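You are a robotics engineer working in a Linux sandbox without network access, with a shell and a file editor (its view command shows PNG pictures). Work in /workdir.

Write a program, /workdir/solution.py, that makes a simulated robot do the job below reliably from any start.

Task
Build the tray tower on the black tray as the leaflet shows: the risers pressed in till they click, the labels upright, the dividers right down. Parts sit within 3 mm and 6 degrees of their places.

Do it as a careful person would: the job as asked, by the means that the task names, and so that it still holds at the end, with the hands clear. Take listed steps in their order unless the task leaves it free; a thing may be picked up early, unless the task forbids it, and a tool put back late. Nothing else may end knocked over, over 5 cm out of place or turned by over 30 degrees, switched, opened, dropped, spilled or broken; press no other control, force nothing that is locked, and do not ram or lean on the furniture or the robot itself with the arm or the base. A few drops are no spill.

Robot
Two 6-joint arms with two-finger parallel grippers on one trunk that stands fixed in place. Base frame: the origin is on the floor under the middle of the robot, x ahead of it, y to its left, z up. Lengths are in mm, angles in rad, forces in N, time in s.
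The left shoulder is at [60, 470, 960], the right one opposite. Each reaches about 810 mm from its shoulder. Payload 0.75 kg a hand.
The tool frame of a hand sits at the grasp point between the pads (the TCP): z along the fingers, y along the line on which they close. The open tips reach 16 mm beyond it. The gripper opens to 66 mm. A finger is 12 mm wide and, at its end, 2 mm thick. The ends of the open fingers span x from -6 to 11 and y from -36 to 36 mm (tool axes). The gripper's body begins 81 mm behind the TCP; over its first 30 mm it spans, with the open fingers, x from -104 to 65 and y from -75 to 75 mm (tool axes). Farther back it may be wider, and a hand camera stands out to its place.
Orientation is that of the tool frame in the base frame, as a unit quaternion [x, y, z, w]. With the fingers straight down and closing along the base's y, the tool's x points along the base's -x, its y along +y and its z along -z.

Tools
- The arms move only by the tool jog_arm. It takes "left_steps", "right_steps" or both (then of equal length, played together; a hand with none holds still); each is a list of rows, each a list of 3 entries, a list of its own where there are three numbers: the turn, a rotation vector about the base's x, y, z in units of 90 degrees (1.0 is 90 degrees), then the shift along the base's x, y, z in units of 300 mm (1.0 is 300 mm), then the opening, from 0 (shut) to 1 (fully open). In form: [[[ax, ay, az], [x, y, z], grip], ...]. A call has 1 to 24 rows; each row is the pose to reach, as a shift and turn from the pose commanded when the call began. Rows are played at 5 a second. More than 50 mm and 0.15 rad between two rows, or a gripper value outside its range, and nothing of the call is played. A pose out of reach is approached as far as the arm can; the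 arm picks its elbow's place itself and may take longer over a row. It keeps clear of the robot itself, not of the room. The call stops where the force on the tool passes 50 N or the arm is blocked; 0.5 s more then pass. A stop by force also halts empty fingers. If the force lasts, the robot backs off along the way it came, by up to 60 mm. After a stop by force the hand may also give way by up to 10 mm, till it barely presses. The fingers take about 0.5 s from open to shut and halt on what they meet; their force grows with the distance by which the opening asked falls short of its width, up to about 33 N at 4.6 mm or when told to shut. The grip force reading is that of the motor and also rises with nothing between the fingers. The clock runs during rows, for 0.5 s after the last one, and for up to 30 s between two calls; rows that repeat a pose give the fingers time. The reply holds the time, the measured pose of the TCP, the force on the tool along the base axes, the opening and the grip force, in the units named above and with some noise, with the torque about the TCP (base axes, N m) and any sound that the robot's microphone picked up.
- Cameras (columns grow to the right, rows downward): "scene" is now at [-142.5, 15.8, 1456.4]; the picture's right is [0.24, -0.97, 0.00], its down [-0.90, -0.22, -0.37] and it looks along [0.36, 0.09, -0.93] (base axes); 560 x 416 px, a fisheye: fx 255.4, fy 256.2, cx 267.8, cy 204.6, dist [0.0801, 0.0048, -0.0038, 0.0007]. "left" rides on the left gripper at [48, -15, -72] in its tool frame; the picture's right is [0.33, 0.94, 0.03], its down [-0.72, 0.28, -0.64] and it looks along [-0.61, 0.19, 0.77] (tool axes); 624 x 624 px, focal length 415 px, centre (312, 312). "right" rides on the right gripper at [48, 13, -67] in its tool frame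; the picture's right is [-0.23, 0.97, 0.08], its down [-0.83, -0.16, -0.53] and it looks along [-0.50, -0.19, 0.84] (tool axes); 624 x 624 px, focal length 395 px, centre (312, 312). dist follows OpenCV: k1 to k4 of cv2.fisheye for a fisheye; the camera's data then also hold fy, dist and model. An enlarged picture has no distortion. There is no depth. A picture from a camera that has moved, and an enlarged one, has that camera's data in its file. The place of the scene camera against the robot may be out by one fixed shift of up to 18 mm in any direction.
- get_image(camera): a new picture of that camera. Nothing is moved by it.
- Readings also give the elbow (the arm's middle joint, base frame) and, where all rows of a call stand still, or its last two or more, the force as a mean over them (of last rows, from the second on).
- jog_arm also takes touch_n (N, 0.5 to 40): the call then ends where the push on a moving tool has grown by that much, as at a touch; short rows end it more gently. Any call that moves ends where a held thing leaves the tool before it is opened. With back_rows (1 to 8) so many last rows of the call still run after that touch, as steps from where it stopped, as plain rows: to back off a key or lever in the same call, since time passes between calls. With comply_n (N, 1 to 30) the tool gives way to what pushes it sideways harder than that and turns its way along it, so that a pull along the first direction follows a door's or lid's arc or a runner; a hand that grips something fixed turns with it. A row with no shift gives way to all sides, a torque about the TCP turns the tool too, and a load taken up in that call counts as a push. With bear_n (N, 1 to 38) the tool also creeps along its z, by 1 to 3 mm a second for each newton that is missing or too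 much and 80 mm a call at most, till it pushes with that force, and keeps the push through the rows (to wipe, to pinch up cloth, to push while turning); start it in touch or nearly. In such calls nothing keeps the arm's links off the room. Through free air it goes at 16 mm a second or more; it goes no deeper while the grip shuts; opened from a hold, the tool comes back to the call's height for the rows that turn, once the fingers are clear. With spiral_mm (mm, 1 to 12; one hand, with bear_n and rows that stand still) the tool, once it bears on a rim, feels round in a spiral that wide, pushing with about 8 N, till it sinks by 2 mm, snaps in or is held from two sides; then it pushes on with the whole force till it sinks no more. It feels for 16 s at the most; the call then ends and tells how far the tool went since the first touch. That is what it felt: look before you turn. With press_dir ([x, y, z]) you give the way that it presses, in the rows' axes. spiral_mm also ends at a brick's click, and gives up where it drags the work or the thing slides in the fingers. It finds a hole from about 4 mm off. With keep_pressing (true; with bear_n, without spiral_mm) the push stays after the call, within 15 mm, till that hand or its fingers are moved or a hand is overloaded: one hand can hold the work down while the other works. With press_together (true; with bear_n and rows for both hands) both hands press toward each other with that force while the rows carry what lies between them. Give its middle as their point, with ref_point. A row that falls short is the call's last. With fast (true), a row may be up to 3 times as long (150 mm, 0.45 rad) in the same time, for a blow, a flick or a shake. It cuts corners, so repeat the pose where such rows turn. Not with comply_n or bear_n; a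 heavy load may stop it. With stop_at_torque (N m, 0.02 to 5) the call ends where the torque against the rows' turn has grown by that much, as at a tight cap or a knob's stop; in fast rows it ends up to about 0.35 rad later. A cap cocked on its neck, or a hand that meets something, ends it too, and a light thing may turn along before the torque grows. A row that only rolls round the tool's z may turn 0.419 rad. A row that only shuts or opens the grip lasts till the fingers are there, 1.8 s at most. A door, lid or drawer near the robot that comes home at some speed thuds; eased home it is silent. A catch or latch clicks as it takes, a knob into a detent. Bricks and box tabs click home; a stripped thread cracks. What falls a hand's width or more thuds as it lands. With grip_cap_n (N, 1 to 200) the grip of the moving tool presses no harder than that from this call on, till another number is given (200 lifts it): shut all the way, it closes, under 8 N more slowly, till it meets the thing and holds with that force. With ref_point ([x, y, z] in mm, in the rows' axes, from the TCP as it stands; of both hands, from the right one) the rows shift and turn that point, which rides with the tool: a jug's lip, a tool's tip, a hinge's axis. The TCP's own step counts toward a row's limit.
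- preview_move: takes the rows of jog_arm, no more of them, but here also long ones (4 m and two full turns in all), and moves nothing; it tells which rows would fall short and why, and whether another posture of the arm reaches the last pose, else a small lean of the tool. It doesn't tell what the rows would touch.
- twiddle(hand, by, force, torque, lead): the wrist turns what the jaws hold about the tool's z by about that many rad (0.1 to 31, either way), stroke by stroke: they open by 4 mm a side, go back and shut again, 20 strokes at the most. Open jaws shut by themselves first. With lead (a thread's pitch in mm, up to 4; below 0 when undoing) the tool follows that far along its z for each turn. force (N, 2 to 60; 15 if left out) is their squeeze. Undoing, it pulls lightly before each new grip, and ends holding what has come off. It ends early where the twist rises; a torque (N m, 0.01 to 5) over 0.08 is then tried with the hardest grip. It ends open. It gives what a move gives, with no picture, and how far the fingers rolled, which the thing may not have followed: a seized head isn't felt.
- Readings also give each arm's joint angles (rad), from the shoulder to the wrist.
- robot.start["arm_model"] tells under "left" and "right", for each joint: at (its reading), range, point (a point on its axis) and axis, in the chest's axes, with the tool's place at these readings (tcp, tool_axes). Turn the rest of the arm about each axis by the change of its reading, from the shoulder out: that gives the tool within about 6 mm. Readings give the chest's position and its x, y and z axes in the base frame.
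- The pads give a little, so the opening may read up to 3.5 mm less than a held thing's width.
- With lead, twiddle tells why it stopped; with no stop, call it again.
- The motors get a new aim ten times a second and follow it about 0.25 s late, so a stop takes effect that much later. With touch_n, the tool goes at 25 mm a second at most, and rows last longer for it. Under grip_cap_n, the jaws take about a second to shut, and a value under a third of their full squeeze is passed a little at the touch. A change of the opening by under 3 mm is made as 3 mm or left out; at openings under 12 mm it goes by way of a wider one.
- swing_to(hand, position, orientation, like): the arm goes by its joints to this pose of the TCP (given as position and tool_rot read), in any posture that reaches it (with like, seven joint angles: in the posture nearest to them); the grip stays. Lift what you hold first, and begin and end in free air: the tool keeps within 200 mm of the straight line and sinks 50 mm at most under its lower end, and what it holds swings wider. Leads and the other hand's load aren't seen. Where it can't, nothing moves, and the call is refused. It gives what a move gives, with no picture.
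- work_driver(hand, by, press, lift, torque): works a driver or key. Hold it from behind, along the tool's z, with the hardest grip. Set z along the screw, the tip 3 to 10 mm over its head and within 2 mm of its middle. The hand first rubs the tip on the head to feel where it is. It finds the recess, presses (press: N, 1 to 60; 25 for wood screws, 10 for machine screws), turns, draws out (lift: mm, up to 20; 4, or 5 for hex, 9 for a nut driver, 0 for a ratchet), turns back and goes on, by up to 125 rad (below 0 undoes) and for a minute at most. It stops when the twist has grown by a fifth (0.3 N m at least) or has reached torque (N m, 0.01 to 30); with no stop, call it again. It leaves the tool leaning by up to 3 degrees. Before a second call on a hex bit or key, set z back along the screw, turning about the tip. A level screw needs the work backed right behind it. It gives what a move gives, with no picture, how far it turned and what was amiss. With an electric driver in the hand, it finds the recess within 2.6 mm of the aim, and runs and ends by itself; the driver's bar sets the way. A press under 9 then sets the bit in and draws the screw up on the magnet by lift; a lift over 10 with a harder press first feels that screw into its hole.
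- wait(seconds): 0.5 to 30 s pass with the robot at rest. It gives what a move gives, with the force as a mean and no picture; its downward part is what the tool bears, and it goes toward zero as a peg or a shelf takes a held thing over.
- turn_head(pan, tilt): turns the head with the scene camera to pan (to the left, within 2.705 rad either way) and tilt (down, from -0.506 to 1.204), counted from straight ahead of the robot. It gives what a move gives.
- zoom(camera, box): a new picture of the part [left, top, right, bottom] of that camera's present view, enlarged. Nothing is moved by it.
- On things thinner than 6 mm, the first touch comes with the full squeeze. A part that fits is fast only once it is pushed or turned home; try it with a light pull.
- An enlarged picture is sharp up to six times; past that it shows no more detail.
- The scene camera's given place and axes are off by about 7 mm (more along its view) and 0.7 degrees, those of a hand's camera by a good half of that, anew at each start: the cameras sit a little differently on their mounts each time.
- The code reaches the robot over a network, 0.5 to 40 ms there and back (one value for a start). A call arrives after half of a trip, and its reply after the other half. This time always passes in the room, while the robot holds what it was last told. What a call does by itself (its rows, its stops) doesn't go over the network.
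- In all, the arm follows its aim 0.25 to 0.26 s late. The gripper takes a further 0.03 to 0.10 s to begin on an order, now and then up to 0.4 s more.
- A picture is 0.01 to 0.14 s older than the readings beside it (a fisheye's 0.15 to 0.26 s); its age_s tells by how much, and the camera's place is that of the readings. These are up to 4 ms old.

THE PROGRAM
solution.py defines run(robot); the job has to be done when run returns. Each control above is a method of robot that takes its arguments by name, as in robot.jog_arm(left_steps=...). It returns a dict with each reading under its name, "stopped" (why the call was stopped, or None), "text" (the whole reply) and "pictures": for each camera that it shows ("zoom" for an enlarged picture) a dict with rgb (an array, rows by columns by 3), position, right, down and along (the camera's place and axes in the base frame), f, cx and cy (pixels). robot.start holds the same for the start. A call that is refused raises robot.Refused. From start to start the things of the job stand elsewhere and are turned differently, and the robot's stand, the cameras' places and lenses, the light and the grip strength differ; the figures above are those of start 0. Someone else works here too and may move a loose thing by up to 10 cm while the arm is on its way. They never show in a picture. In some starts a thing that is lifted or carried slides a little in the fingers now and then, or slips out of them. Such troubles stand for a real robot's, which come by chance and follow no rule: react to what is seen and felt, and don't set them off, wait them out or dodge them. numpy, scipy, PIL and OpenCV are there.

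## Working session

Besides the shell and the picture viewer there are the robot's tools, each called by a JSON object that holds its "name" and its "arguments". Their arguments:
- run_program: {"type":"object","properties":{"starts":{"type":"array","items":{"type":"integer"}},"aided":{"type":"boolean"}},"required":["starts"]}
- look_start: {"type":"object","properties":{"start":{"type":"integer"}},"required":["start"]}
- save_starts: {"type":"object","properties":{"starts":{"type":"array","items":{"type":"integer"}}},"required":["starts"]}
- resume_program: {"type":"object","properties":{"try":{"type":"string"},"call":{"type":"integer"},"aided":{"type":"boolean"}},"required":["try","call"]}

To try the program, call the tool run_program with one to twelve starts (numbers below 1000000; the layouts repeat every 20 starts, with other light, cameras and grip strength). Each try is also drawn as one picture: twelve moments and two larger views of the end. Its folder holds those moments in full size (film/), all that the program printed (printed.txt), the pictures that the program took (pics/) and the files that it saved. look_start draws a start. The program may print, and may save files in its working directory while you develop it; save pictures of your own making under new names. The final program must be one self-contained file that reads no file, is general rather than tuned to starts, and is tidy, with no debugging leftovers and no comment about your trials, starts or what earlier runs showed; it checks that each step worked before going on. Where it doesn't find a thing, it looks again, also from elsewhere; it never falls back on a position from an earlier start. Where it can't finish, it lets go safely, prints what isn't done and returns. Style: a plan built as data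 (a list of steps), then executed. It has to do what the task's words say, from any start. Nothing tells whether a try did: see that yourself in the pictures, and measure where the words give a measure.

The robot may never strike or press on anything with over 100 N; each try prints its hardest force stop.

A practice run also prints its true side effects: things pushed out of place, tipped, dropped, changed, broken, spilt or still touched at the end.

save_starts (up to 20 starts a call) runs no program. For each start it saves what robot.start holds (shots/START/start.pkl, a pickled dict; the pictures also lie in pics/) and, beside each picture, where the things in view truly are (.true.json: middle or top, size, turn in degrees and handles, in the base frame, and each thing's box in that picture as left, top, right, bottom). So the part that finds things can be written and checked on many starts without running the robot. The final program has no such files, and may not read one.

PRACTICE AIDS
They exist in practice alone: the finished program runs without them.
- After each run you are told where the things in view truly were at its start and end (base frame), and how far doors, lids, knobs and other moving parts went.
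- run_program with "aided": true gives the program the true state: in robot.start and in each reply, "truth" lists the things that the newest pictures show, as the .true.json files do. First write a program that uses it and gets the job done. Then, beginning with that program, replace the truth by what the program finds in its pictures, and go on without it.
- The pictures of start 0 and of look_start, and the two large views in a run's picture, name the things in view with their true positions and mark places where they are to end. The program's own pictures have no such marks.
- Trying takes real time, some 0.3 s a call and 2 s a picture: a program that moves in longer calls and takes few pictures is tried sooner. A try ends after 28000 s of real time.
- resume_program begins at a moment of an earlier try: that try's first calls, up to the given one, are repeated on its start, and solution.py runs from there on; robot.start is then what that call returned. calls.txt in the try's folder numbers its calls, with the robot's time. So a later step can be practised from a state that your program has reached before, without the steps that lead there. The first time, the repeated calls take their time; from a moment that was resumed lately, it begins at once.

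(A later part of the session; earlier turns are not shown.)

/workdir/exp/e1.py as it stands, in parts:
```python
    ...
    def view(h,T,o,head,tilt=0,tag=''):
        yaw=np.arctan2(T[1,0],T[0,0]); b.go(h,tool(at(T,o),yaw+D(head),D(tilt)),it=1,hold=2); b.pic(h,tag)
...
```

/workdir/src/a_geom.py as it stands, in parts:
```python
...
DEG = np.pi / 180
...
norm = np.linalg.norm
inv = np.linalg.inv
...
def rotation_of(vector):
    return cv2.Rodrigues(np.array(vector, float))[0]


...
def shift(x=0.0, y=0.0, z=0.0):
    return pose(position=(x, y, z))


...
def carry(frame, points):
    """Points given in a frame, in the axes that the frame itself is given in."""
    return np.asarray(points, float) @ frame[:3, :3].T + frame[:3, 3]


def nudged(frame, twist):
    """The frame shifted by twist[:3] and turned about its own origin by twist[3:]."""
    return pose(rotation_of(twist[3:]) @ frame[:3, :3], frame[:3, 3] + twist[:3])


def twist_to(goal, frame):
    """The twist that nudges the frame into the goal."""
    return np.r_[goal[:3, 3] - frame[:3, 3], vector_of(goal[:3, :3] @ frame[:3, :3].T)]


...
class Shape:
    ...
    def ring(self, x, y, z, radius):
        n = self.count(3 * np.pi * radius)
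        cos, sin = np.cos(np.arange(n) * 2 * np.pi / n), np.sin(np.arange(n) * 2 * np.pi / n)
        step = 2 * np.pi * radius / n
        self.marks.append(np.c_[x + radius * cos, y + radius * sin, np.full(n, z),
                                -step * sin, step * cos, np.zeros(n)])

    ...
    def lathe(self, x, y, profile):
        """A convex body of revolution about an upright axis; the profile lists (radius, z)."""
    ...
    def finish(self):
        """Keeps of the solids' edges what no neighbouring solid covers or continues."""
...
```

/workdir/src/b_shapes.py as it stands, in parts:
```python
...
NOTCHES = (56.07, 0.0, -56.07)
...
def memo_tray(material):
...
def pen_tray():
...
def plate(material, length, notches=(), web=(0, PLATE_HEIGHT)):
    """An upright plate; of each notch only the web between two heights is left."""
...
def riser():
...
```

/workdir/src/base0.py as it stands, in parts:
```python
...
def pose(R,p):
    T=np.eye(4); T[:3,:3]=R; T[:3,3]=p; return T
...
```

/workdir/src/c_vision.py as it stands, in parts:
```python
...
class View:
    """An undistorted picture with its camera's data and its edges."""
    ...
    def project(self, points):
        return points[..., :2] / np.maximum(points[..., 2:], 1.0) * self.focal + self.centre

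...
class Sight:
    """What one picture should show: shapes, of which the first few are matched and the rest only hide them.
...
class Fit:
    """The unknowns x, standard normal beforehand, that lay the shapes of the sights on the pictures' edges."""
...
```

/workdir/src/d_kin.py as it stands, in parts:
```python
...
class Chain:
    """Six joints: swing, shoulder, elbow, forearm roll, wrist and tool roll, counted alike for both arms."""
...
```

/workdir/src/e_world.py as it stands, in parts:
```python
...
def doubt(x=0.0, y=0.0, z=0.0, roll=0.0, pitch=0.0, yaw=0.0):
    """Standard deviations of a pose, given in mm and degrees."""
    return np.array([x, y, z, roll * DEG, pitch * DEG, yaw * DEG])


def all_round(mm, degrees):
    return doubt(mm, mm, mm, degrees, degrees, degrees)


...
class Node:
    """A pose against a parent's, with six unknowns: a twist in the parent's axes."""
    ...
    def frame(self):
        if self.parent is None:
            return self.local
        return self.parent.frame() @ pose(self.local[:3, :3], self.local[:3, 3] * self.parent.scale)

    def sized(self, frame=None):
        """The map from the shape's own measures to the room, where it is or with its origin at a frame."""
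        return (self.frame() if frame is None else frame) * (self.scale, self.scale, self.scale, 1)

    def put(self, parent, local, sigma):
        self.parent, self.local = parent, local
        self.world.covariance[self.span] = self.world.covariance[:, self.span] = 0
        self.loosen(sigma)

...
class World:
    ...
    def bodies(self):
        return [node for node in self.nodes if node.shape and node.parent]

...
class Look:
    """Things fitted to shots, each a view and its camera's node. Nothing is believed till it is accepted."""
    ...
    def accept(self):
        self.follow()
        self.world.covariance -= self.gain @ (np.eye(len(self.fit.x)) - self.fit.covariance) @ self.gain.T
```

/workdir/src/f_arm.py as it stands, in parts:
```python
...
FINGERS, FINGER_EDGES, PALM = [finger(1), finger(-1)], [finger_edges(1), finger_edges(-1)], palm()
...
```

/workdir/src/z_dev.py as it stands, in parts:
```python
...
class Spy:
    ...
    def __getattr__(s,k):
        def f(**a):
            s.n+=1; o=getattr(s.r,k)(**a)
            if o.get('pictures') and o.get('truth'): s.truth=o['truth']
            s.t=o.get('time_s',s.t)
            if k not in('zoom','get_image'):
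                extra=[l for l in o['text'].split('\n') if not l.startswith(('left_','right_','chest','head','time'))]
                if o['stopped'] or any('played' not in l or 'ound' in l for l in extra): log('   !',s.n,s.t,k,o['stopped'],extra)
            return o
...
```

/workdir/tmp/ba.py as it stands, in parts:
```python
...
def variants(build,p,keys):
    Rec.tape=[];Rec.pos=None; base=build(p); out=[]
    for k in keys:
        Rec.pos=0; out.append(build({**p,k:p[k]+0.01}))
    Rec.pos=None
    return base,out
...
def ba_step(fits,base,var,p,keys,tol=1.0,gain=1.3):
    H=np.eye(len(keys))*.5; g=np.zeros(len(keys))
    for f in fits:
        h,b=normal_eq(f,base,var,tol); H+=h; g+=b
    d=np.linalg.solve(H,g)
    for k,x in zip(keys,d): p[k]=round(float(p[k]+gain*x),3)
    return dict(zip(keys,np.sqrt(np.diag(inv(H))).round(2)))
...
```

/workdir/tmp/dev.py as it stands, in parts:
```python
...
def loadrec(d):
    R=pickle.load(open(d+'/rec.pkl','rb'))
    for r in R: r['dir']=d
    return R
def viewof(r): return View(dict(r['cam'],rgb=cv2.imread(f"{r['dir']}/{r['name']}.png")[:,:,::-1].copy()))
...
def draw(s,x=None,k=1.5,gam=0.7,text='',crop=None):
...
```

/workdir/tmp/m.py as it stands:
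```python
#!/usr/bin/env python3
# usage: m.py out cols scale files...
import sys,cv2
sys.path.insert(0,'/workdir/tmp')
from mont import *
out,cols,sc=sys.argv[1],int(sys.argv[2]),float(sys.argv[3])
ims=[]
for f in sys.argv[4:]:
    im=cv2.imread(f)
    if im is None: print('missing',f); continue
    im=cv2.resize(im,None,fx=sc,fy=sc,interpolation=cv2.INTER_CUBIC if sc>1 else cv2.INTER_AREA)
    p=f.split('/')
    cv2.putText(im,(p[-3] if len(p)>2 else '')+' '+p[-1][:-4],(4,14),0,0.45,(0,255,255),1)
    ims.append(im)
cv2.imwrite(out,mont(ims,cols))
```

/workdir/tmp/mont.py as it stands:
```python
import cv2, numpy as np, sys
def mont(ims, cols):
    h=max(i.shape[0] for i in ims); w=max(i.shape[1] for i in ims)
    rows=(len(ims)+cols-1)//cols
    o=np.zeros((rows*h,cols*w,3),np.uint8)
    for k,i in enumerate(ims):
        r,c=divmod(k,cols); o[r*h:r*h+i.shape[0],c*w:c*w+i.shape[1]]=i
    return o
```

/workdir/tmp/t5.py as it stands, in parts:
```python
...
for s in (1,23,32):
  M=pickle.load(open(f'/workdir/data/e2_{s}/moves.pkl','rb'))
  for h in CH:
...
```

```bash
cd /workdir/runs/010_start1; cut -c1-260 log.txt | grep -v "jog_arm None \[\]"
```

```text
   ! 1 1.4 jog_arm None ["left joints allow a turn about the tool's z of: [3.491, -2.443]"]
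   ! 2 6.1 jog_arm None ["left joints allow a turn about the tool's z of: [2.793, -3.142]"]
   ! 3 7.4 jog_arm None ["right joints allow a turn about the tool's z of: [0.0, 0.0]"]
   ! 4 12.7 jog_arm None ["right joints allow a turn about the tool's z of: [2.967, -2.967]"]
   ! 5 15.0 jog_arm None ["right joints allow a turn about the tool's z of: [3.142, -2.793]"]
   L001_black_tray 8 k=6 |x|=1.7 black tray:2826/0.93 0.2s
   L002_black_tray 8 k=6 |x|=0.1 black tray:2834/0.93 0.0s
   L003_blue_tray 9 k=6 |x|=0.8 blue tray:2695/0.98 0.1s
   L004_blue_tray 9 k=6 |x|=0.2 blue tray:2696/0.98 0.0s
   L005_pen_tray 10 k=5 |x|=1.2 pen tray:5071/0.88 0.1s
   L006_pen_tray 10 k=5 |x|=0.2 pen tray:5071/0.88 0.0s
   ! 11 20.9 jog_arm None ["right joints allow a turn about the tool's z of: [2.967, -2.967]"]
   ! 12 22.2 jog_arm None ["right joints allow a turn about the tool's z of: [2.967, -2.967]"]
   L007_finger 13 k=9 |x|=2.6 :629/0.77 :624/0.85 0.1s
   ! 14 23.7 jog_arm None ["right joints allow a turn about the tool's z of: [2.967, -2.967]"]
   L008_finger 15 k=9 |x|=1.9 :515/0.70 :647/0.91 0.1s
   L009_pen_tray 16 k=6 |x|=0.8 pen tray:2587/0.86 0.1s
   L010_pen_tray 16 k=6 |x|=0.0 pen tray:2623/0.85 0.0s
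   ! 17 27.3 jog_arm None ["right joints allow a turn about the tool's z of: [4.189, -1.92]"]
   L011_pen_tray 18 k=9 |x|=2.9 pen tray:3111/0.94 black tray:848/0.85 0.2s
   L012_pen_tray 18 k=9 |x|=0.5 pen tray:3104/0.94 black tray:848/0.85 0.0s
   ! 19 32.7 jog_arm None ["right joints allow a turn about the tool's z of: [1.745, -4.189]"]
   L013_pen_tray 20 k=9 |x|=3.5 pen tray:2904/0.92 black tray:156/1.00 0.2s
   L014_pen_tray 20 k=9 |x|=0.6 pen tray:2898/0.94 black tray:160/1.00 0.0s
calib right [-0.61  0.32 -0.12  1.24 -0.9   1.22] [-2.02 -5.13  3.55] scale 1.0815376555578704 0.0035435683484671475 1.0689228229467602
   ! 21 37.5 jog_arm None ["right joints allow a turn about the tool's z of: [3.142, -2.793]"]
   ! 22 42.8 jog_arm None ["left joints allow a turn about the tool's z of: [2.967, -2.967]"]
   ! 23 44.2 jog_arm None ["left joints allow a turn about the tool's z of: [2.967, -2.967]"]
   L015_finger 24 k=9 |x|=1.4 :651/0.90 :605/0.87 0.1s
   ! 25 45.7 jog_arm None ["left joints allow a turn about the tool's z of: [2.967, -2.967]"]
   L016_finger 26 k=9 |x|=1.6 :650/0.94 :509/0.76 0.1s
   L017_blue_tray 27 k=6 |x|=2.2 blue tray:2123/0.94 0.2s
   L018_blue_tray 27 k=6 |x|=0.1 blue tray:2091/0.91 0.0s
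   ! 28 49.0 jog_arm None ["left joints allow a turn about the tool's z of: [4.189, -1.745]"]
   L019_blue_tray 29 k=9 |x|=1.4 blue tray:1416/0.98 black tray:0/0.00 0.2s
   L020_blue_tray 29 k=9 |x|=0.4 blue tray:1304/0.98 black tray:0/0.00 0.0s
   ! 30 54.4 jog_arm None ["left joints allow a turn about the tool's z of: [1.745, -4.363]"]
   L021_blue_tray 31 k=9 |x|=3.3 blue tray:1531/0.95 black tray:1513/0.92 0.2s
   L022_blue_tray 31 k=9 |x|=1.0 blue tray:1530/0.99 black tray:1466/0.94 0.0s
calib left [ 1.31  0.22 -0.01 -2.93  2.43 -2.53] [-0.07  0.03 -0.92] scale 1.0800843425078053 0.00273552063972839 1.0689228229467602
   ! 32 55.7 jog_arm None ["left joints allow a turn about the tool's z of: [1.745, -4.363]"]
   ! 33 59.4 jog_arm None ["left joints allow a turn about the tool's z of: [2.967, -2.967]"]
   L023_riser 34 k=36 |x|=3.1 riser:263/0.88 riser:240/0.35 riser:189/0.93 riser:214/0.81 riser:279/0.89 riser:56/0.74 riser:0/0.00 0.1s
   ! 35 60.9 jog_arm None ["left joints allow a turn about the tool's z of: [2.967, -2.967]"]
   L024_riser 37 k=12 |x|=1.2 riser:580/0.75 0.1s
   ! 38 62.6 jog_arm None ["left joints allow a turn about the tool's z of: [2.967, -2.967]"]
   ! 39 63.6 jog_arm None ["left joints allow a turn about the tool's z of: [2.967, -2.967]"]
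   ! 40 64.5 jog_arm None ["left joints allow a turn about the tool's z of: [2.967, -2.967]"]
   ! 41 65.4 jog_arm None ["left joints allow a turn about the tool's z of: [2.967, -2.967]"]
   ! 42 66.3 jog_arm None ["left joints allow a turn about the tool's z of: [2.967, -2.967]"]
   ! 43 67.2 jog_arm None ["left joints allow a turn about the tool's z of: [2.967, -2.967]"]
settle 0.8430105907377219
   L025_riser 45 k=12 |x|=1.2 riser:574/0.83 0.1s
TRUE riser [541.0, 358.0, 802.0] 8.0 0 [762.0, 842.0] | est [539.71 360.04 798.74] 8.0 0.3 | first [411.0, -52.0, 775.0] -104.0 [754.0, 796.0] black est [409.56 -53.82 771.08]
   ! 47 68.8 jog_arm None ["left joints allow a turn about the tool's z of: [2.967, -2.967]"]
gripped 47 68.8 left tcp [545.16 359.75 824.77] lag [ 3. 10.  0.  0. -5. -5.] F [-9.2  2.2  0.7] M [-0.15 -0.2   0.04] w 12.5 22.6
   L026_riser 48 k=6 |x|=1.0 riser:342/0.80 0.1s
   ! 49 70.6 jog_arm None ["left joints allow a turn about the tool's z of: [2.967, -2.967]"]
lift 49 70.6 left tcp [545.37 359.51 835.08] lag [  3. -12.  -6.  -0.   3.  -1.] F [-0.2  0.4 -4.8] M [-0.15 -0.21  0.02] w 12.5 22.9
   ! 50 71.9 jog_arm None ["left joints allow a turn about the tool's z of: [2.967, -2.967]"]
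lift 50 71.9 left tcp [544.87 359.97 842.82] lag [  2. -12.  -6.   1.   3.  -2.] F [ 1.5 -0.6 -5.9] M [-0.07 -0.2   0.02] w 12.5 22.7
   ! 51 73.3 jog_arm None ["left joints allow a turn about the tool's z of: [2.967, -2.967]"]
lift 51 73.3 left tcp [544.59 360.14 853.93] lag [  1. -12.  -6.   1.   3.  -3.] F [ 0.8 -0.3 -5.2] M [-0.06 -0.17  0.03] w 12.5 22.9
   ! 52 74.6 jog_arm None ["left joints allow a turn about the tool's z of: [2.967, -2.967]"]
   L027_riser 54 k=12 |x|=0.6 riser:530/0.80 0.1s
TRUE riser [543.0, 360.0, 903.0] 8.0 0 [863.0, 943.0] | est [541.32 360.97 900.46] 7.7 0.3 | first [411.0, -52.0, 775.0] -104.0 [754.0, 796.0] black est [409.55 -53.78 771.26]
local [[-0.93  0.36  0.01  4.91]
 [ 0.36  0.93  0.   -0.34]
 [-0.    0.   -1.   66.44]
 [ 0.    0.    0.    1.  ]]
   ! 56 78.3 jog_arm None ["left joints allow a turn about the tool's z of: [2.967, -2.967]"]
   ! 57 83.8 jog_arm None ["right joints allow a turn about the tool's z of: [4.538, -1.571]"]
   ! 58 86.1 jog_arm None ["right joints allow a turn about the tool's z of: [4.887, -1.222]"]
   L028_riser 61 k=18 |x|=3.4 riser:858/0.77 0.2s
   ! 62 87.1 jog_arm None ['right hand out of reach, approached as far as the arm can: row 1 (row 1: the arm would meet the other arm; short by 4.0 mm and 0.017 rad)', "right joints allow a turn about the tool's z of: [4.887, -1.222]"]
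   L029_riser 65 k=18 |x|=1.2 riser:863/0.77 0.2s
   ! 66 92.9 jog_arm None ["right joints allow a turn about the tool's z of: [3.491, -2.443]"]
   ! 67 95.0 jog_arm None ["right joints allow a turn about the tool's z of: [3.142, -2.793]"]
   ! 68 96.3 jog_arm None ["left joints allow a turn about the tool's z of: [2.967, -2.967]"]
   L030_black_tray 70 k=18 |x|=1.9 black tray:3673/0.76 riser:453/0.69 0.3s
   ! 71 98.4 jog_arm None ["left joints allow a turn about the tool's z of: [2.967, -2.967]"]
   ! 72 99.3 jog_arm None ["left joints allow a turn about the tool's z of: [2.967, -2.967]"]
   ! 73 100.3 jog_arm None ["left joints allow a turn about the tool's z of: [2.967, -2.967]"]
   ! 74 101.2 jog_arm None ["left joints allow a turn about the tool's z of: [2.967, -2.967]"]
   ! 75 102.1 jog_arm None ["left joints allow a turn about the tool's z of: [2.967, -2.967]"]
   ! 76 103.0 jog_arm None ["left joints allow a turn about the tool's z of: [2.967, -2.967]"]
settle 1.7786535052383106
   L031_black_tray 78 k=18 |x|=1.4 black tray:2259/0.82 riser:433/0.84 0.3s
off [[ 0.   -0.    1.  ]
 [-1.37  0.64  2.54]]
   ! 79 104.3 jog_arm None ["left joints allow a turn about the tool's z of: [2.967, -2.967]"]
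   ! 80 105.4 jog_arm None ["left joints allow a turn about the tool's z of: [2.967, -2.967]"]
settle 0.5869492143158327
   L032_black_tray 82 k=17 |x|=1.1 black tray:2263/0.81 riser:438/0.74 0.3s
off [[ 0.    0.    1.  ]
 [-0.46 -0.34  5.44]]
TRUE riser [349.0, 67.0, 842.0] -33.0 0 [802.0, 882.0] | est [347.82  65.75 839.19] -33.3 0.1 | first [411.0, -52.0, 775.0] -104.0 [754.0, 796.0] black est [409.84 -53.15 772.49]
   ! 84 106.9 jog_arm None ["left joints allow a turn about the tool's z of: [2.967, -2.967]"]
down 0 84 106.9 left tcp [350.9   61.58 862.54] lag [ 0. 19.  3. -0. -1.  1.] F [ 1.1 -0.5  3.3] M [0.2  0.18 0.  ] w 12.5 23.1
    off [ 0.12 -0.34  2.35]
   ! 85 107.7 jog_arm None ["left joints allow a turn about the tool's z of: [2.967, -2.967]"]
down -4 85 107.7 left tcp [351.12  61.42 857.93] lag [ 0. 17.  3. -0. -0.  2.] F [ 0.3 -2.2  3.6] M [0.13 0.16 0.03] w 12.5 23.0
    off [ 0.39 -0.43 -2.26]
   ! 86 108.4 jog_arm None ["left joints allow a turn about the tool's z of: [2.967, -2.967]"]
down -8 86 108.4 left tcp [350.73  62.05 854.93] lag [ 0. 21.  0. -1. -1.  2.] F [ 0.4 -0.9  4.2] M [0.18 0.2  0.07] w 12.5 23.3
    off [-0.13  0.09 -5.27]
   ! 87 109.1 jog_arm None ["left joints allow a turn about the tool's z of: [2.967, -2.967]"]
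down -12 87 109.1 left tcp [351.04  61.56 853.62] lag [ 0. 23.  6. -1. -9.  2.] F [-0.8  1.3  8.1] M [0.34 0.3  0.01] w 12.5 22.9
    off [ 0.29 -0.3  -6.57]
   ! 88 109.8 jog_arm None ["left joints allow a turn about the tool's z of: [2.967, -2.967]"]
down -16 88 109.8 left tcp [351.79  60.49 851.38] lag [-0. 25.  9.  1. -8.  1.] F [-0.8  2.2  9.9] M [0.28 0.25 0.06] w 12.5 23.0
    off [ 1.46 -1.49 -8.84]
   ! 89 110.5 jog_arm None ["left joints allow a turn about the tool's z of: [2.967, -2.967]"]
down -20 89 110.5 left tcp [352.11  60.16 846.66] lag [ 0. 22. 12. -1. -9.  4.] F [ 0.6 -0.4  7.9] M [0.26 0.26 0.03] w 12.5 23.8
    off [  1.89  -1.6  -13.55]
   ! 90 111.2 jog_arm None ["left joints allow a turn about the tool's z of: [2.967, -2.967]"]
down -24 90 111.2 left tcp [352.86  59.48 845.02] lag [-1. 26. 13.  1. -9.  2.] F [ 0.9 -2.8 12.5] M [0.3  0.32 0.05] w 12.5 23.1
    off [  2.97  -2.41 -15.21]
TRUE riser [351.0, 65.0, 823.0] -34.0 3 [782.0, 863.0] | est [350.29  63.46 818.53] -33.3 0.9 | first [411.0, -52.0, 775.0] -104.0 [754.0, 796.0] black est [409.84 -53.15 772.49]
   ! 94 112.7 jog_arm None ["left joints allow a turn about the tool's z of: [2.967, -2.967]"]
press 4 94 112.7 left tcp [353.12  59.12 844.55] lag [-0. 37. 10. -0.  6.  6.] F [ 1.  -3.1 14.9] M [0.22 0.12 0.01] w 12.5 23.4
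    off [  3.76  -3.07 -15.72]
   ! 95 114.0 jog_arm None ["left joints allow a turn about the tool's z of: [2.967, -2.967]"]
press 8 95 114.0 left tcp [352.62  59.04 843.66] lag [ 1. 42. 16. -2.  6.  7.] F [ 4.7 -6.7 17.9] M [0.24 0.22 0.09] w 12.5 22.5
    off [  3.2   -3.11 -16.6 ]
   ! 96 115.3 jog_arm None ["left joints allow a turn about the tool's z of: [2.967, -2.967]"]
press 12 96 115.3 left tcp [352.51  59.13 843.29] lag [ 1. 49. 22. -1.  6.  4.] F [ 3.4 -4.5 19.8] M [0.2  0.16 0.03] w 12.5 22.7
    off [  2.95  -3.02 -16.97]
   ! 97 116.6 jog_arm None ["left joints allow a turn about the tool's z of: [2.967, -2.967]", 'heard: snap']
press 16 97 116.6 left tcp [350.62  62.17 837.73] lag [-1. 51. 18.  2.  9.  1.] F [ 5.1 -7.5 21.9] M [0.32 0.18 0.05] w 12.5 22.8
    off [ -0.43  -0.01 -22.46]
   ! 98 118.0 jog_arm None ["left joints allow a turn about the tool's z of: [2.967, -2.967]"]
press 20 98 118.0 left tcp [349.87  63.06 834.3 ] lag [-1. 51. 23.  1.  6.  1.] F [-0.2  0.4 18.9] M [-0.16 -0.03  0.04] w 12.5 23.1
    off [ -1.81   1.08 -25.85]
   ! 99 119.3 jog_arm None ["left joints allow a turn about the tool's z of: [2.967, -2.967]"]
press 25 99 119.3 left tcp [349.39  63.88 831.1 ] lag [-1. 58. 21.  1. 16.  2.] F [ 6.3 -9.3 21.1] M [0.15 0.19 0.09] w 12.5 23.2
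    off [ -2.47   1.78 -29.05]
   ! 100 120.6 jog_arm None ["left joints allow a turn about the tool's z of: [2.967, -2.967]"]
press 30 100 120.6 left tcp [347.53  65.98 824.31] lag [-0. 57. 21. -0. 20.  4.] F [  8.3 -11.2  20.5] M [0.13 0.13 0.06] w 12.5 22.8
    off [ -5.44   3.98 -35.76]
   ! 101 121.9 jog_arm None ["left joints allow a turn about the tool's z of: [2.967, -2.967]"]
press 35 101 121.9 left tcp [344.83  70.24 816.76] lag [-1. 58. 12. -1. 23.  1.] F [ 2.  -2.8 19.8] M [-0.29 -0.14  0.03] w 11.6 22.9
    off [ -9.93   8.29 -43.19]
time_s: 121.9
left_position: [342.4, 61.8, 817.7]
left_tool_rot: [0.494, 0.869, 0.018, 0.015]
left_force: [2.0, -2.8, 19.8]
left_mean force: [3.75, -5.13, 20.13]
left_moment: [-0.29, -0.14, 0.03]
left_grip_width: 11.6
left_gripper_force: 22.9
left_joint angles: [0.984, 0.66, 0.0, 1.41, -0.051, 1.063, -0.026]
left_elbow: [188.1, 277.9, 1161.2]
right_position: [207.3, -706.9, 1104.9]
right_tool_rot: [0.408, 0.899, -0.075, 0.136]
right_force: [1.4, -1.4, -2.8]
right_mean force: [1.18, -1.57, -2.73]
right_moment: [-0.18, -0.15, 0.01]
right_grip_width: 66.0
right_gripper_force: 0.1
right_joint angles: [-1.037, -0.459, 0.0, 1.897, 0.031, 1.395, -0.185]
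right_elbow: [19.1, -402.1, 1254.9]
left joints allow a turn about the tool's z of: [2.967, -2.967]
chest position: [-0.2, -0.2, 960.0]
chest axes: [[1.0, 0.0, 0.0001], [0.0, 1.0, 0.0002], [-0.0001, -0.0002, 1.0]]
head pan, tilt: [0.0, 0.85]
TRUE riser [349.0, 67.0, 817.0] -36.0 1 [777.0, 857.0] | est [341.46  75.27 790.53] -33.2 2.0 | first [411.0, -52.0, 775.0] -104.0 [754.0, 796.0] black est [409.84 -53.15 772.49]
   ! 103 123.5 jog_arm None ["left joints allow a turn about the tool's z of: [2.967, -2.967]"]
eased 103 123.5 left tcp [345.04  70.46 817.03] lag [-0.  2. -2. -1.  2.  0.] F [ 6.6 -9.4 -0.2] M [ 0.26  0.17 -0.01] w 11.6 23.1
   ! 106 124.9 jog_arm None ["left joints allow a turn about the tool's z of: [2.967, -2.967]"]
   ! 107 126.4 jog_arm None ["left joints allow a turn about the tool's z of: [2.967, -2.967]"]
   L035_black_tray 109 k=18 |x|=1.4 black tray:2377/0.81 riser:495/0.22 0.3s
TRUE riser [349.0, 67.0, 817.0] -36.0 1 [777.0, 857.0] | est [340.23  75.77 790.16] -33.2 2.0 | first [411.0, -52.0, 775.0] -104.0 [754.0, 796.0] black est [409.37 -53.25 772.48]
[[  0.94   0.34   0.03 -95.29]
 [ -0.34   0.94  -0.02 102.52]
 [ -0.03   0.01   1.    -1.46]
 [  0.     0.     0.     1.  ]]
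```

```bash
cd /workdir
sed -i "s/('left_','right_','chest','head','time')/('left_','right_','chest','head ','time','left joints','right joints')/" src/z_dev.py; cd runs/010_start1; ls L028* L029* L031*; ../../tmp/m.py ../../tmp/b.png 3 0.66 L028*_0.jpg L029*_0.jpg L028*_1.jpg L023*_0.jpg L032*_0.jpg L032*_1.jpg
```

```text
L028_riser.pkl
L028_riser_0.jpg
L028_riser_1.jpg
L028_riser_2.jpg
L029_riser.pkl
L029_riser_0.jpg
L029_riser_1.jpg
L029_riser_2.jpg
L031_black_tray.pkl
L031_black_tray_0.jpg
L031_black_tray_1.jpg
```

View /workdir/tmp/b.png

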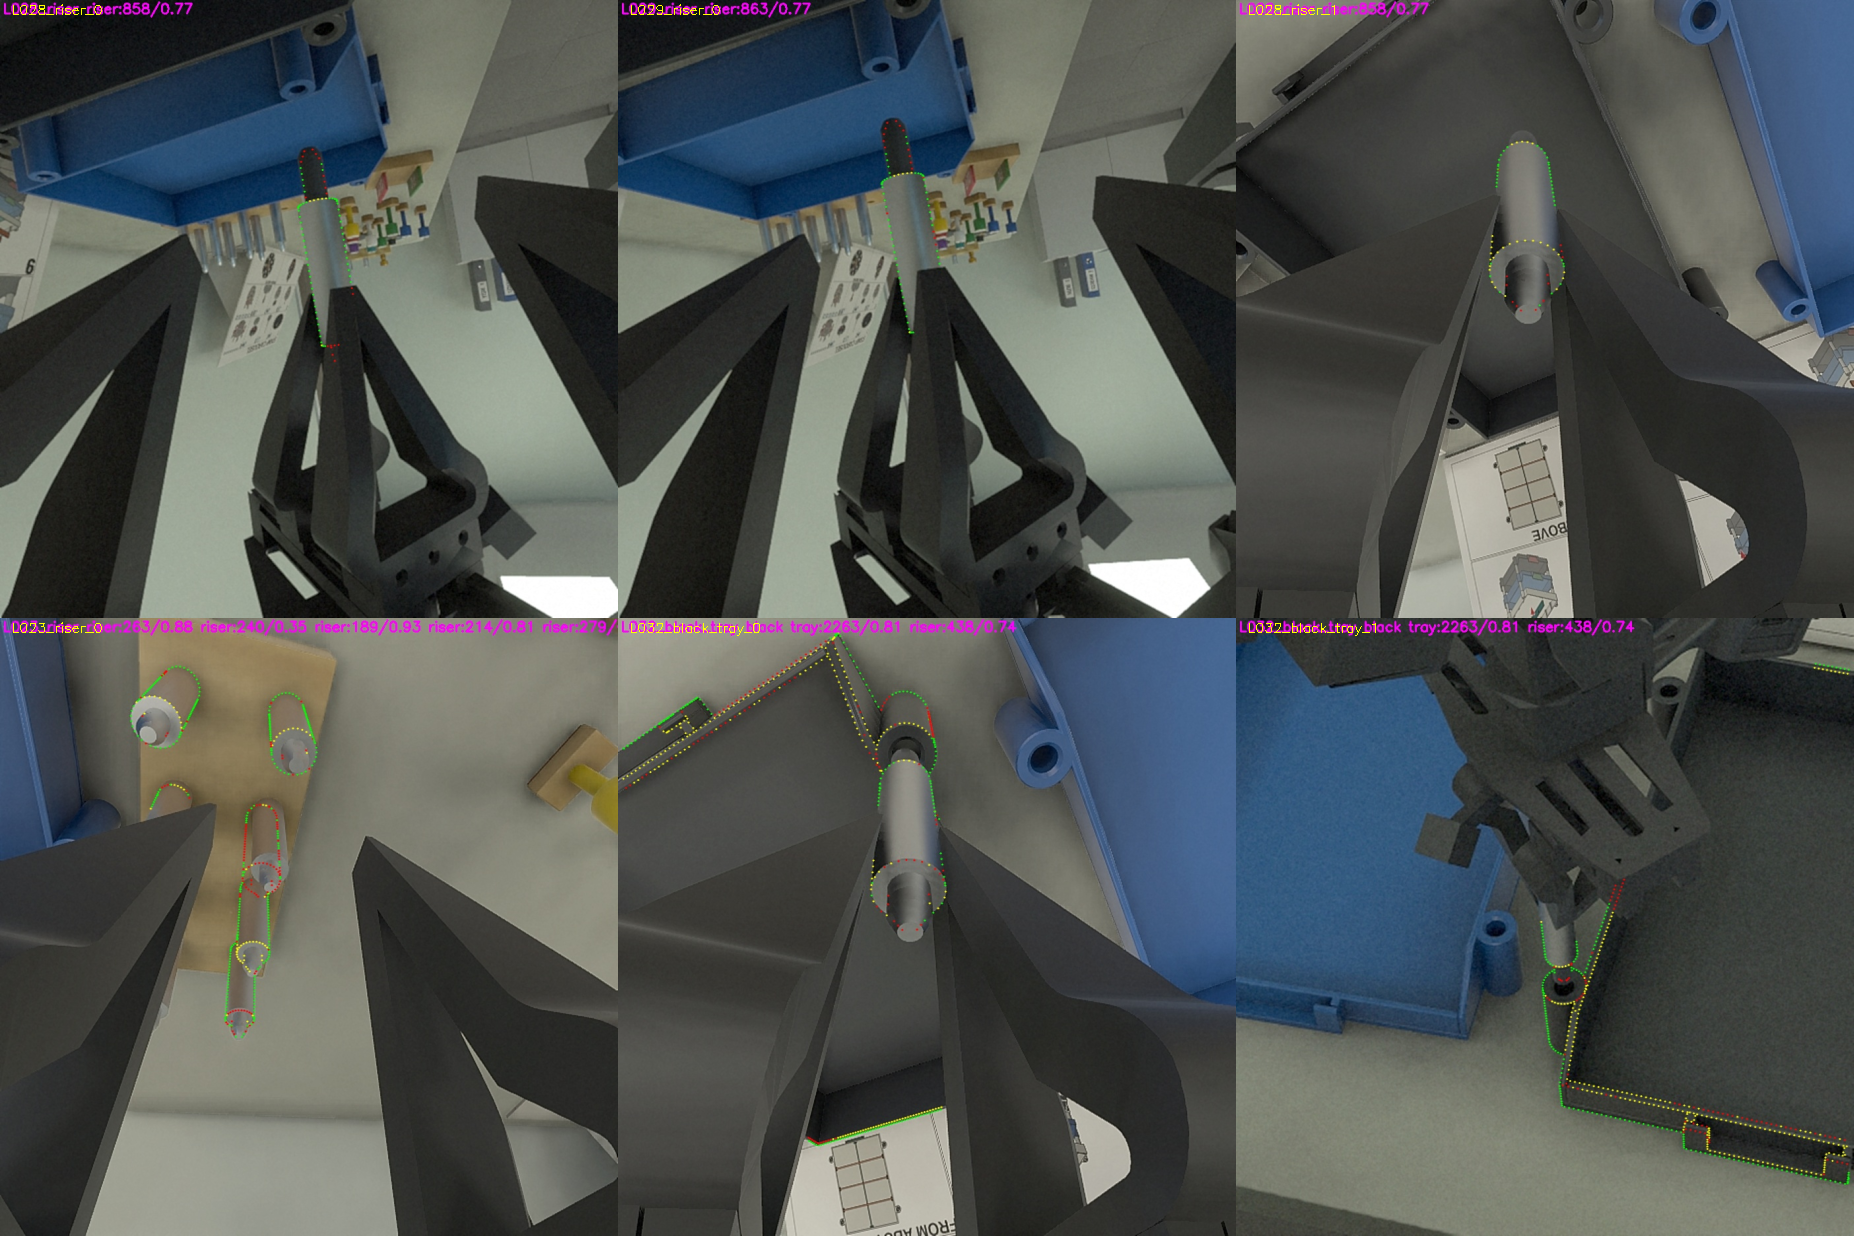

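```bash
cd /workdir/tmp; cat >> dev.py <<'E'
def SID(s): return None if s is None else (s.material,len(s.solids),tuple(s.low.round(0)),tuple(s.high.round(0)))
_SH={}
def shape_for(sid,name):
    if sid is None: return None
    m,n,lo,hi=sid
    if 'KINDS' in globals():
        for k in KINDS:
            if k.name==name or name.startswith(k.name): return k.shape
    if not _SH:
        _SH['all']=[memo_tray('black'),memo_tray('blue'),pen_tray(),plate('green',60),plate('red',60),plate('teal',228.5,NOTCHES,(0,20)),plate('orange',168.5,[0],(20,28)),riser(),PALM]+FINGERS+FINGER_EDGES+list(globals().get('LIMBS',[]))
    return min([s for s in _SH['all'] if s.material==m],key=lambda s:norm(s.low-lo)+norm(s.high-hi))
def loadlook(f):
    D=pickle.load(open(f,'rb')); w=World(); w.scale=D['scale']; w.covariance=np.float64(D['cov'])
    N=w.nodes=[object.__new__(globals()[s['cls']]) for s in D['nodes']]
    st=pickle.load(open('/workdir/shots/1/start.pkl','rb')); sides=['left','right']
    for n,s in zip(N,D['nodes']):
        vars(n).update(s); n.world=w; n.parent=None if s['parent'] is None else N[s['parent']]; n.shape=shape_for(s['sid'],s['name'])
        if 'KINDS' in globals(): n.kind=next((k for k in KINDS if s['name'].startswith(k.name)),None)
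        if s['cls']=='Joints': n.chain=Chain(st['arm_model'][sides.pop(0)],np.array([0,0,960.]))
    shots=[]
    for s in D['shots']:
        T=s['stated']; shots.append((View(dict(rgb=cv2.imdecode(s['png'],1),f=s['f'],cx=s['centre'][0]+.5,cy=s['centre'][1]+.5,right=T[:3,0],down=T[:3,1],along=T[:3,2],position=T[:3,3])),N[s['cam']]))
    w.truth=D['truth']
    return w,shots,[N[i] for i in D['things']]
def wire(view,cam,bodies,k=1.,gam=.6):
    im=cv2.resize(np.uint8(255*(view.rgb[:,:,::-1]/255.)**gam),None,fx=k,fy=k,interpolation=cv2.INTER_CUBIC)
    for b in bodies:
        F=inv(cam.frame())@b.sized()
        for c,_ in b.shape.solids:
            p=carry(F,c)
            if p[:,2].min()>5: cv2.polylines(im,[np.int32(cv2.convexHull(np.float32((view.project(p)+.5)*k-.5))*8)],True,(0,255,0) if b.shape.material=='robot' else (255,0,255),1,cv2.LINE_AA,3)
    return im
E
cat > t6.py <<'E'
from dev import *
def toolT(r,h): return pose(Rotation.from_quat(r[h+'_tool_rot']).as_matrix(),r[h+'_position'])
ref={('e2_1','left'):[-2.52,0.18,-0.29,0.04,0.03,-0.1],('e2_1','right'):[-4.35,-4.81,3.67,0.15,-0.04,0.13],('e2_23','left'):[1.76,-0.31,-2.99,0.21,-0.03,0.15],('e2_23','right'):[-6.62,-3.05,-1.21,-0.16,-0.02,0.06],('e2_32','left'):[-0.58,-1.74,0.6,0.15,-0.03,0.11],('e2_32','right'):[4.31,2.36,-1.76,-0.03,-0.14,-0.03]}
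for (d,h),m in ref.items():
    w=World(); hand=Node(w,None,pose()); F=[Node(w,hand,pose(),shape=s) for s in FINGER_EDGES]; mount=Node(w,hand,pose(),all_round(4,.3)); cam=Node(w,mount,pose()); op=[]
    for r in loadrec('/workdir/data/'+d):
        if r['name'].endswith(h+'F'):
            v=viewof(r); cam.local=inv(toolT(r['read'],h))@v.stated
            for n,s in zip(F,(1,-1)): n.put(hand,shift(y=s*r['read'][h+'_grip_width']/2),doubt(.1,.2,.1))
            l=Look(w,[(v,cam)],F,hiding=[]); l.accept(); op.append(F[0].local[1,3]-F[1].local[1,3]-r['read'][h+'_grip_width'])
    t=twist_to(cam.frame(),cam.local)/[1,1,1,DEG,DEG,DEG]; print(d,h,t,t-m,np.array(op))
E
python t6.py
cat > t7.py <<'E'
from dev import *
ims=[]
for f,i in (('L028_riser',0),('L028_riser',2),('L030_black_tray',1),('L029_riser',2),('L027_riser',1),('L024_riser',1)):
    w,sh,th=loadlook(f'/workdir/runs/010_start1/{f}.pkl'); ims.append(wire(*sh[i],[b for b in w.bodies() if b.shape.material=='robot'],gam=.5))
cv2.imwrite('b.png',mont(ims,3))
E
python t7.py
```

```text
e2_1 left [-0.17  0.39 -1.07  0.1   0.28  0.13] [ 2.35  0.21 -0.78  0.06  0.25  0.23] [-0.01 -0.18  0.02 -0.06 -0.04]
e2_1 right [-2.45 -4.44  3.31  0.14  0.18  0.51] [ 1.9   0.37 -0.36 -0.01  0.22  0.38] [ 0.05 -0.11  0.09  0.   -0.05]
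e2_23 left [ 4.25  0.02 -4.13  0.27  0.26  0.21] [ 2.49  0.33 -1.14  0.06  0.29  0.06] [-0.05 -0.04 -0.05  0.08 -0.03]
e2_23 right [-4.55 -3.2  -2.26 -0.28  0.19  0.05] [ 2.07 -0.15 -1.05 -0.12  0.21 -0.01] [-0.04 -0.04 -0.08 -0.09 -0.04]
e2_32 left [ 2.4  -1.7  -0.46  0.09  0.13  0.14] [ 2.98  0.04 -1.06 -0.06  0.16  0.03] [0.04 0.05 0.19 0.14 0.15]
e2_32 right [ 6.62  1.91 -1.85 -0.07  0.14 -0.21] [ 2.31 -0.45 -0.09 -0.04  0.28 -0.18] [-0.02  0.   -0.01 -0.02  0.05]
```

View /workdir/tmp/b.png

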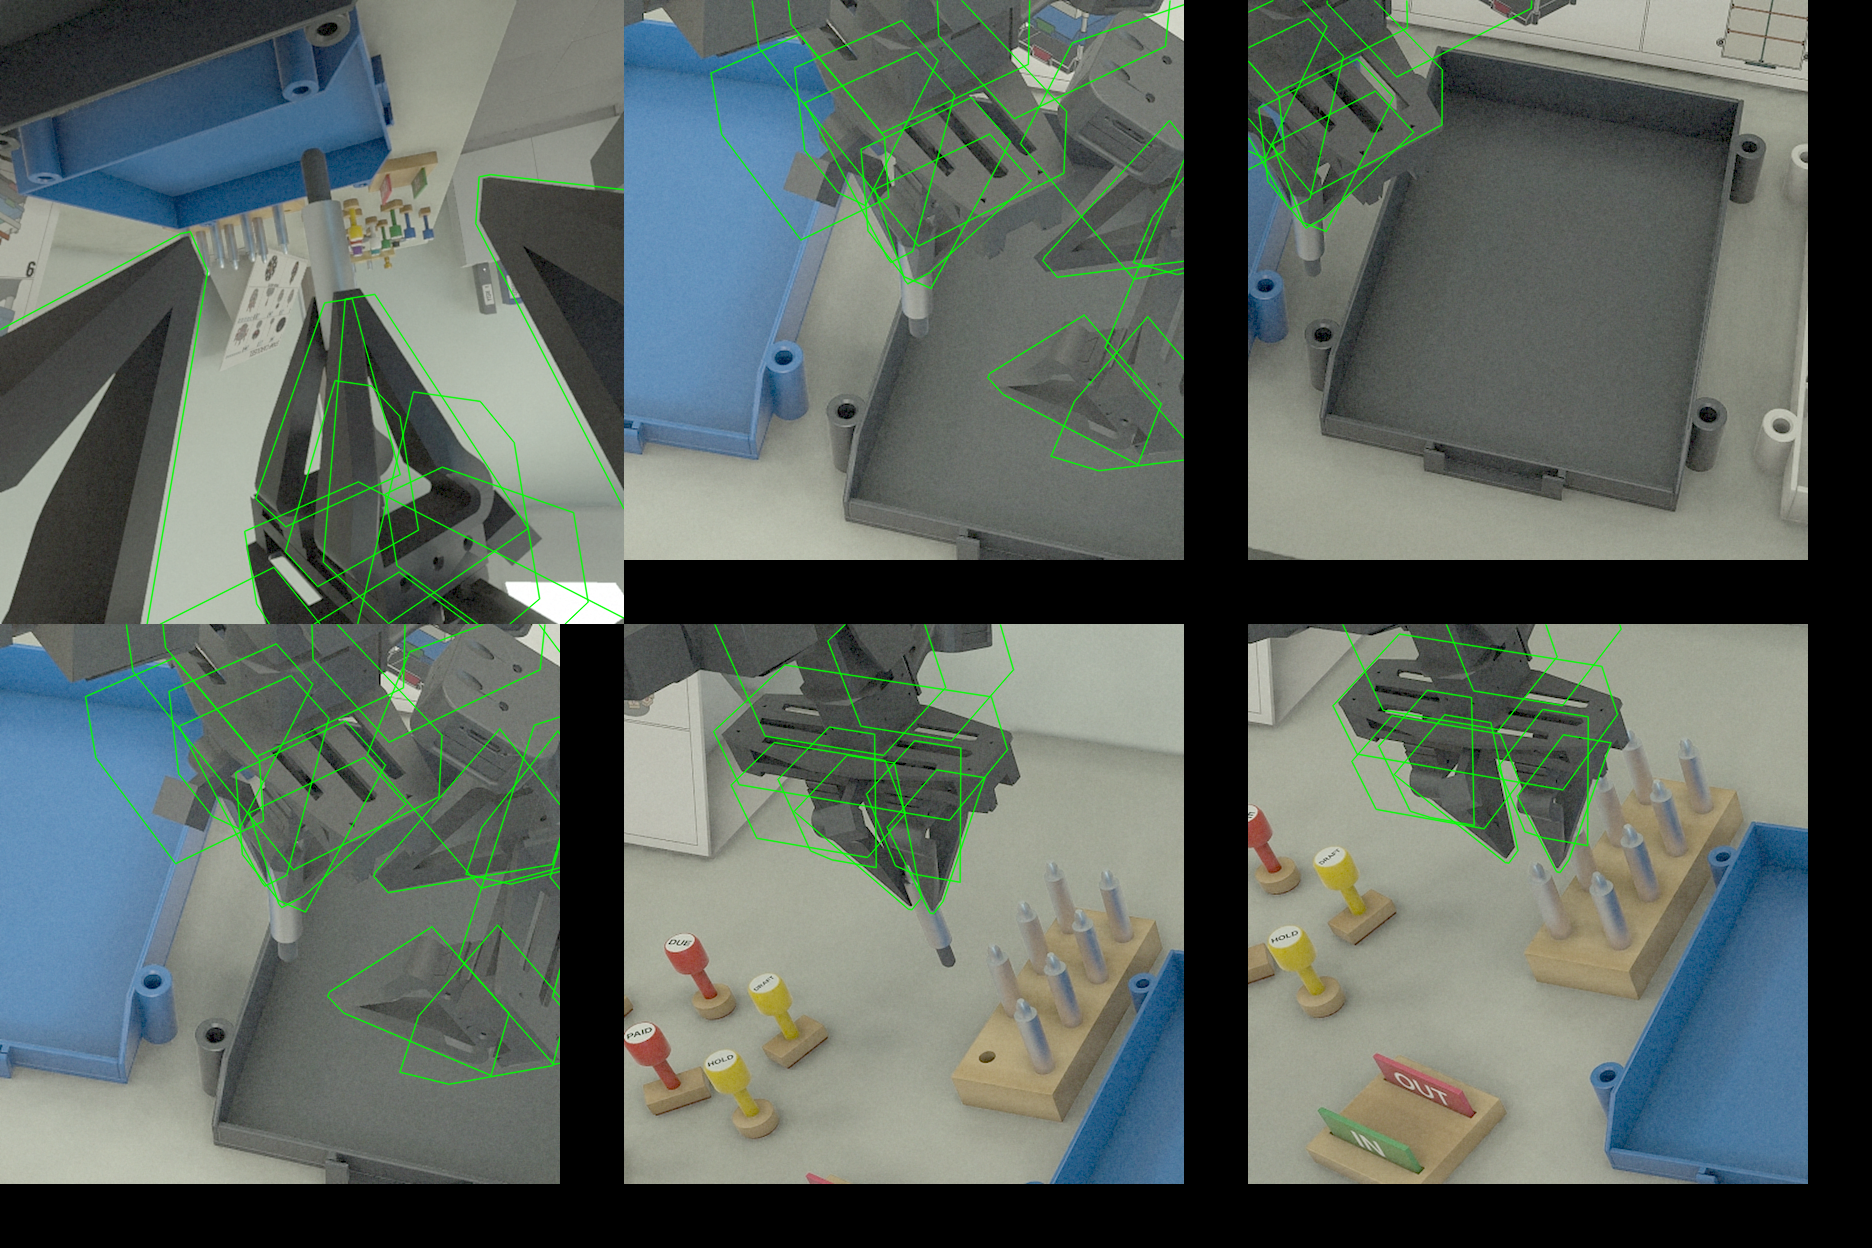

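```bash
cd /workdir/tmp; cat > t8.py <<'E'
from ba import *
P=np.array([(10.65, -0.06, 15.2), (0.61, -0.06, 14.79), (10.36, 1.61, 15.72), (0.61, 1.61, 14.79),(-21.42, 6.11, -45), (22.05, 6.11, -45), (16.39, 15.2, -15),(4.2, 1.84, -2.35), (-11.27, 6.11, -45), (12.41, 6.11, -45)])
c=np.array([48,0,-70.]); print([tuple(map(float,p)) for p in (((P-c-[2.35,0,-.75])@rotation_of(Y*.235*DEG))+c).round(2)])
def ris(p,S):
    s=S('steel'); L=74.7
    s.lathe(0,0,[(p['r0'],0),(p['r1'],p['z1']),(p['r1'],p['z2'])]); s.lathe(0,0,[(p['R'],p['z2']),(p['R'],p['z3'])]); s.lathe(0,0,[(p['r2'],p['z3']),(p['r2'],p['z4']),(p['r3'],L)])
    s.ring(0,0,0,p['r0']); s.ring(0,0,L,p['r3']); s.ring(0,0,p['z2'],p['R']); s.ring(0,0,p['z3'],p['R'])
    return s.finish()
p=dict(r0=2,r1=3.9,z1=2.5,z2=18,R=6.45,z3=64,r2=3.6,z4=70,r3=1.7); keys=list(p)
obs=[]
for f in sorted(glob.glob('/workdir/runs/010_start1/L0*.pkl'))[23:32]:
    w,sh,th=loadlook(f); r=[t for t in th if t.name=='riser'][0]
    for v,cam in sh:
        B=[b for b in w.bodies() if b is not r]; obs.append((v,inv(cam.frame())@r.sized(),[b.shape for b in B],[inv(cam.frame())@b.sized() for b in B]))
xs=[None]*len(obs); SG=all_round(2,2)
for it in range(12):
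    base,var=variants(lambda p:{0:ris(p,Rec)},p,keys)
    fits=[Fit([Sight(v,[base[0]]+S,lambda x,F=F,G=G:[nudged(F,x*SG)]+G,1)],6,start=x if it%3 else None,tries=0 if it%3 else 1000) for (v,F,S,G),x in zip(obs,xs)]
    xs=[f.x for f in fits]; sup=np.array([f.support for f in fits])
    if it==11: break
    sd=ba_step([f for f in fits if f.support>.55],base,var,p,keys,tol=2.5 if it<5 else 1,gain=1.)
print(sup,p,sd)
k=np.argsort([-f.seen for f in fits])
cv2.imwrite('b.png',mont([draw(fits[i].sights[0],k=2,crop=460) for i in k[::2][:8]],4))
E
python t8.py
```

```text
[(7.95, -0.06, 15.79), (-2.09, -0.06, 15.34), (7.66, 1.61, 16.31), (-2.09, 1.61, 15.34), (-23.88, 6.11, -44.54), (19.59, 6.11, -44.37), (13.81, 15.2, -14.39), (1.57, 1.84, -1.79), (-13.73, 6.11, -44.5), (9.95, 6.11, -44.41)]
[0.98 0.57 0.95 0.69 0.92 0.88 0.95 0.81 0.93 1.   0.94 0.91 1.   0.93 0.96 0.93 0.98 0.93 0.91] {'r0': 2.939, 'r1': 3.971, 'z1': 1.848, 'z2': 17.939, 'R': 6.549, 'z3': 63.701, 'r2': 3.803, 'z4': 70.612, 'r3': 2.015} {'r0': np.float64(0.3), 'r1': np.float64(0.06), 'z1': np.float64(0.67), 'z2': np.float64(0.29), 'R': np.float64(0.04), 'z3': np.float64(0.07), 'r2': np.float64(0.03), 'z4': np.float64(0.17), 'r3': np.float64(0.03)}
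```

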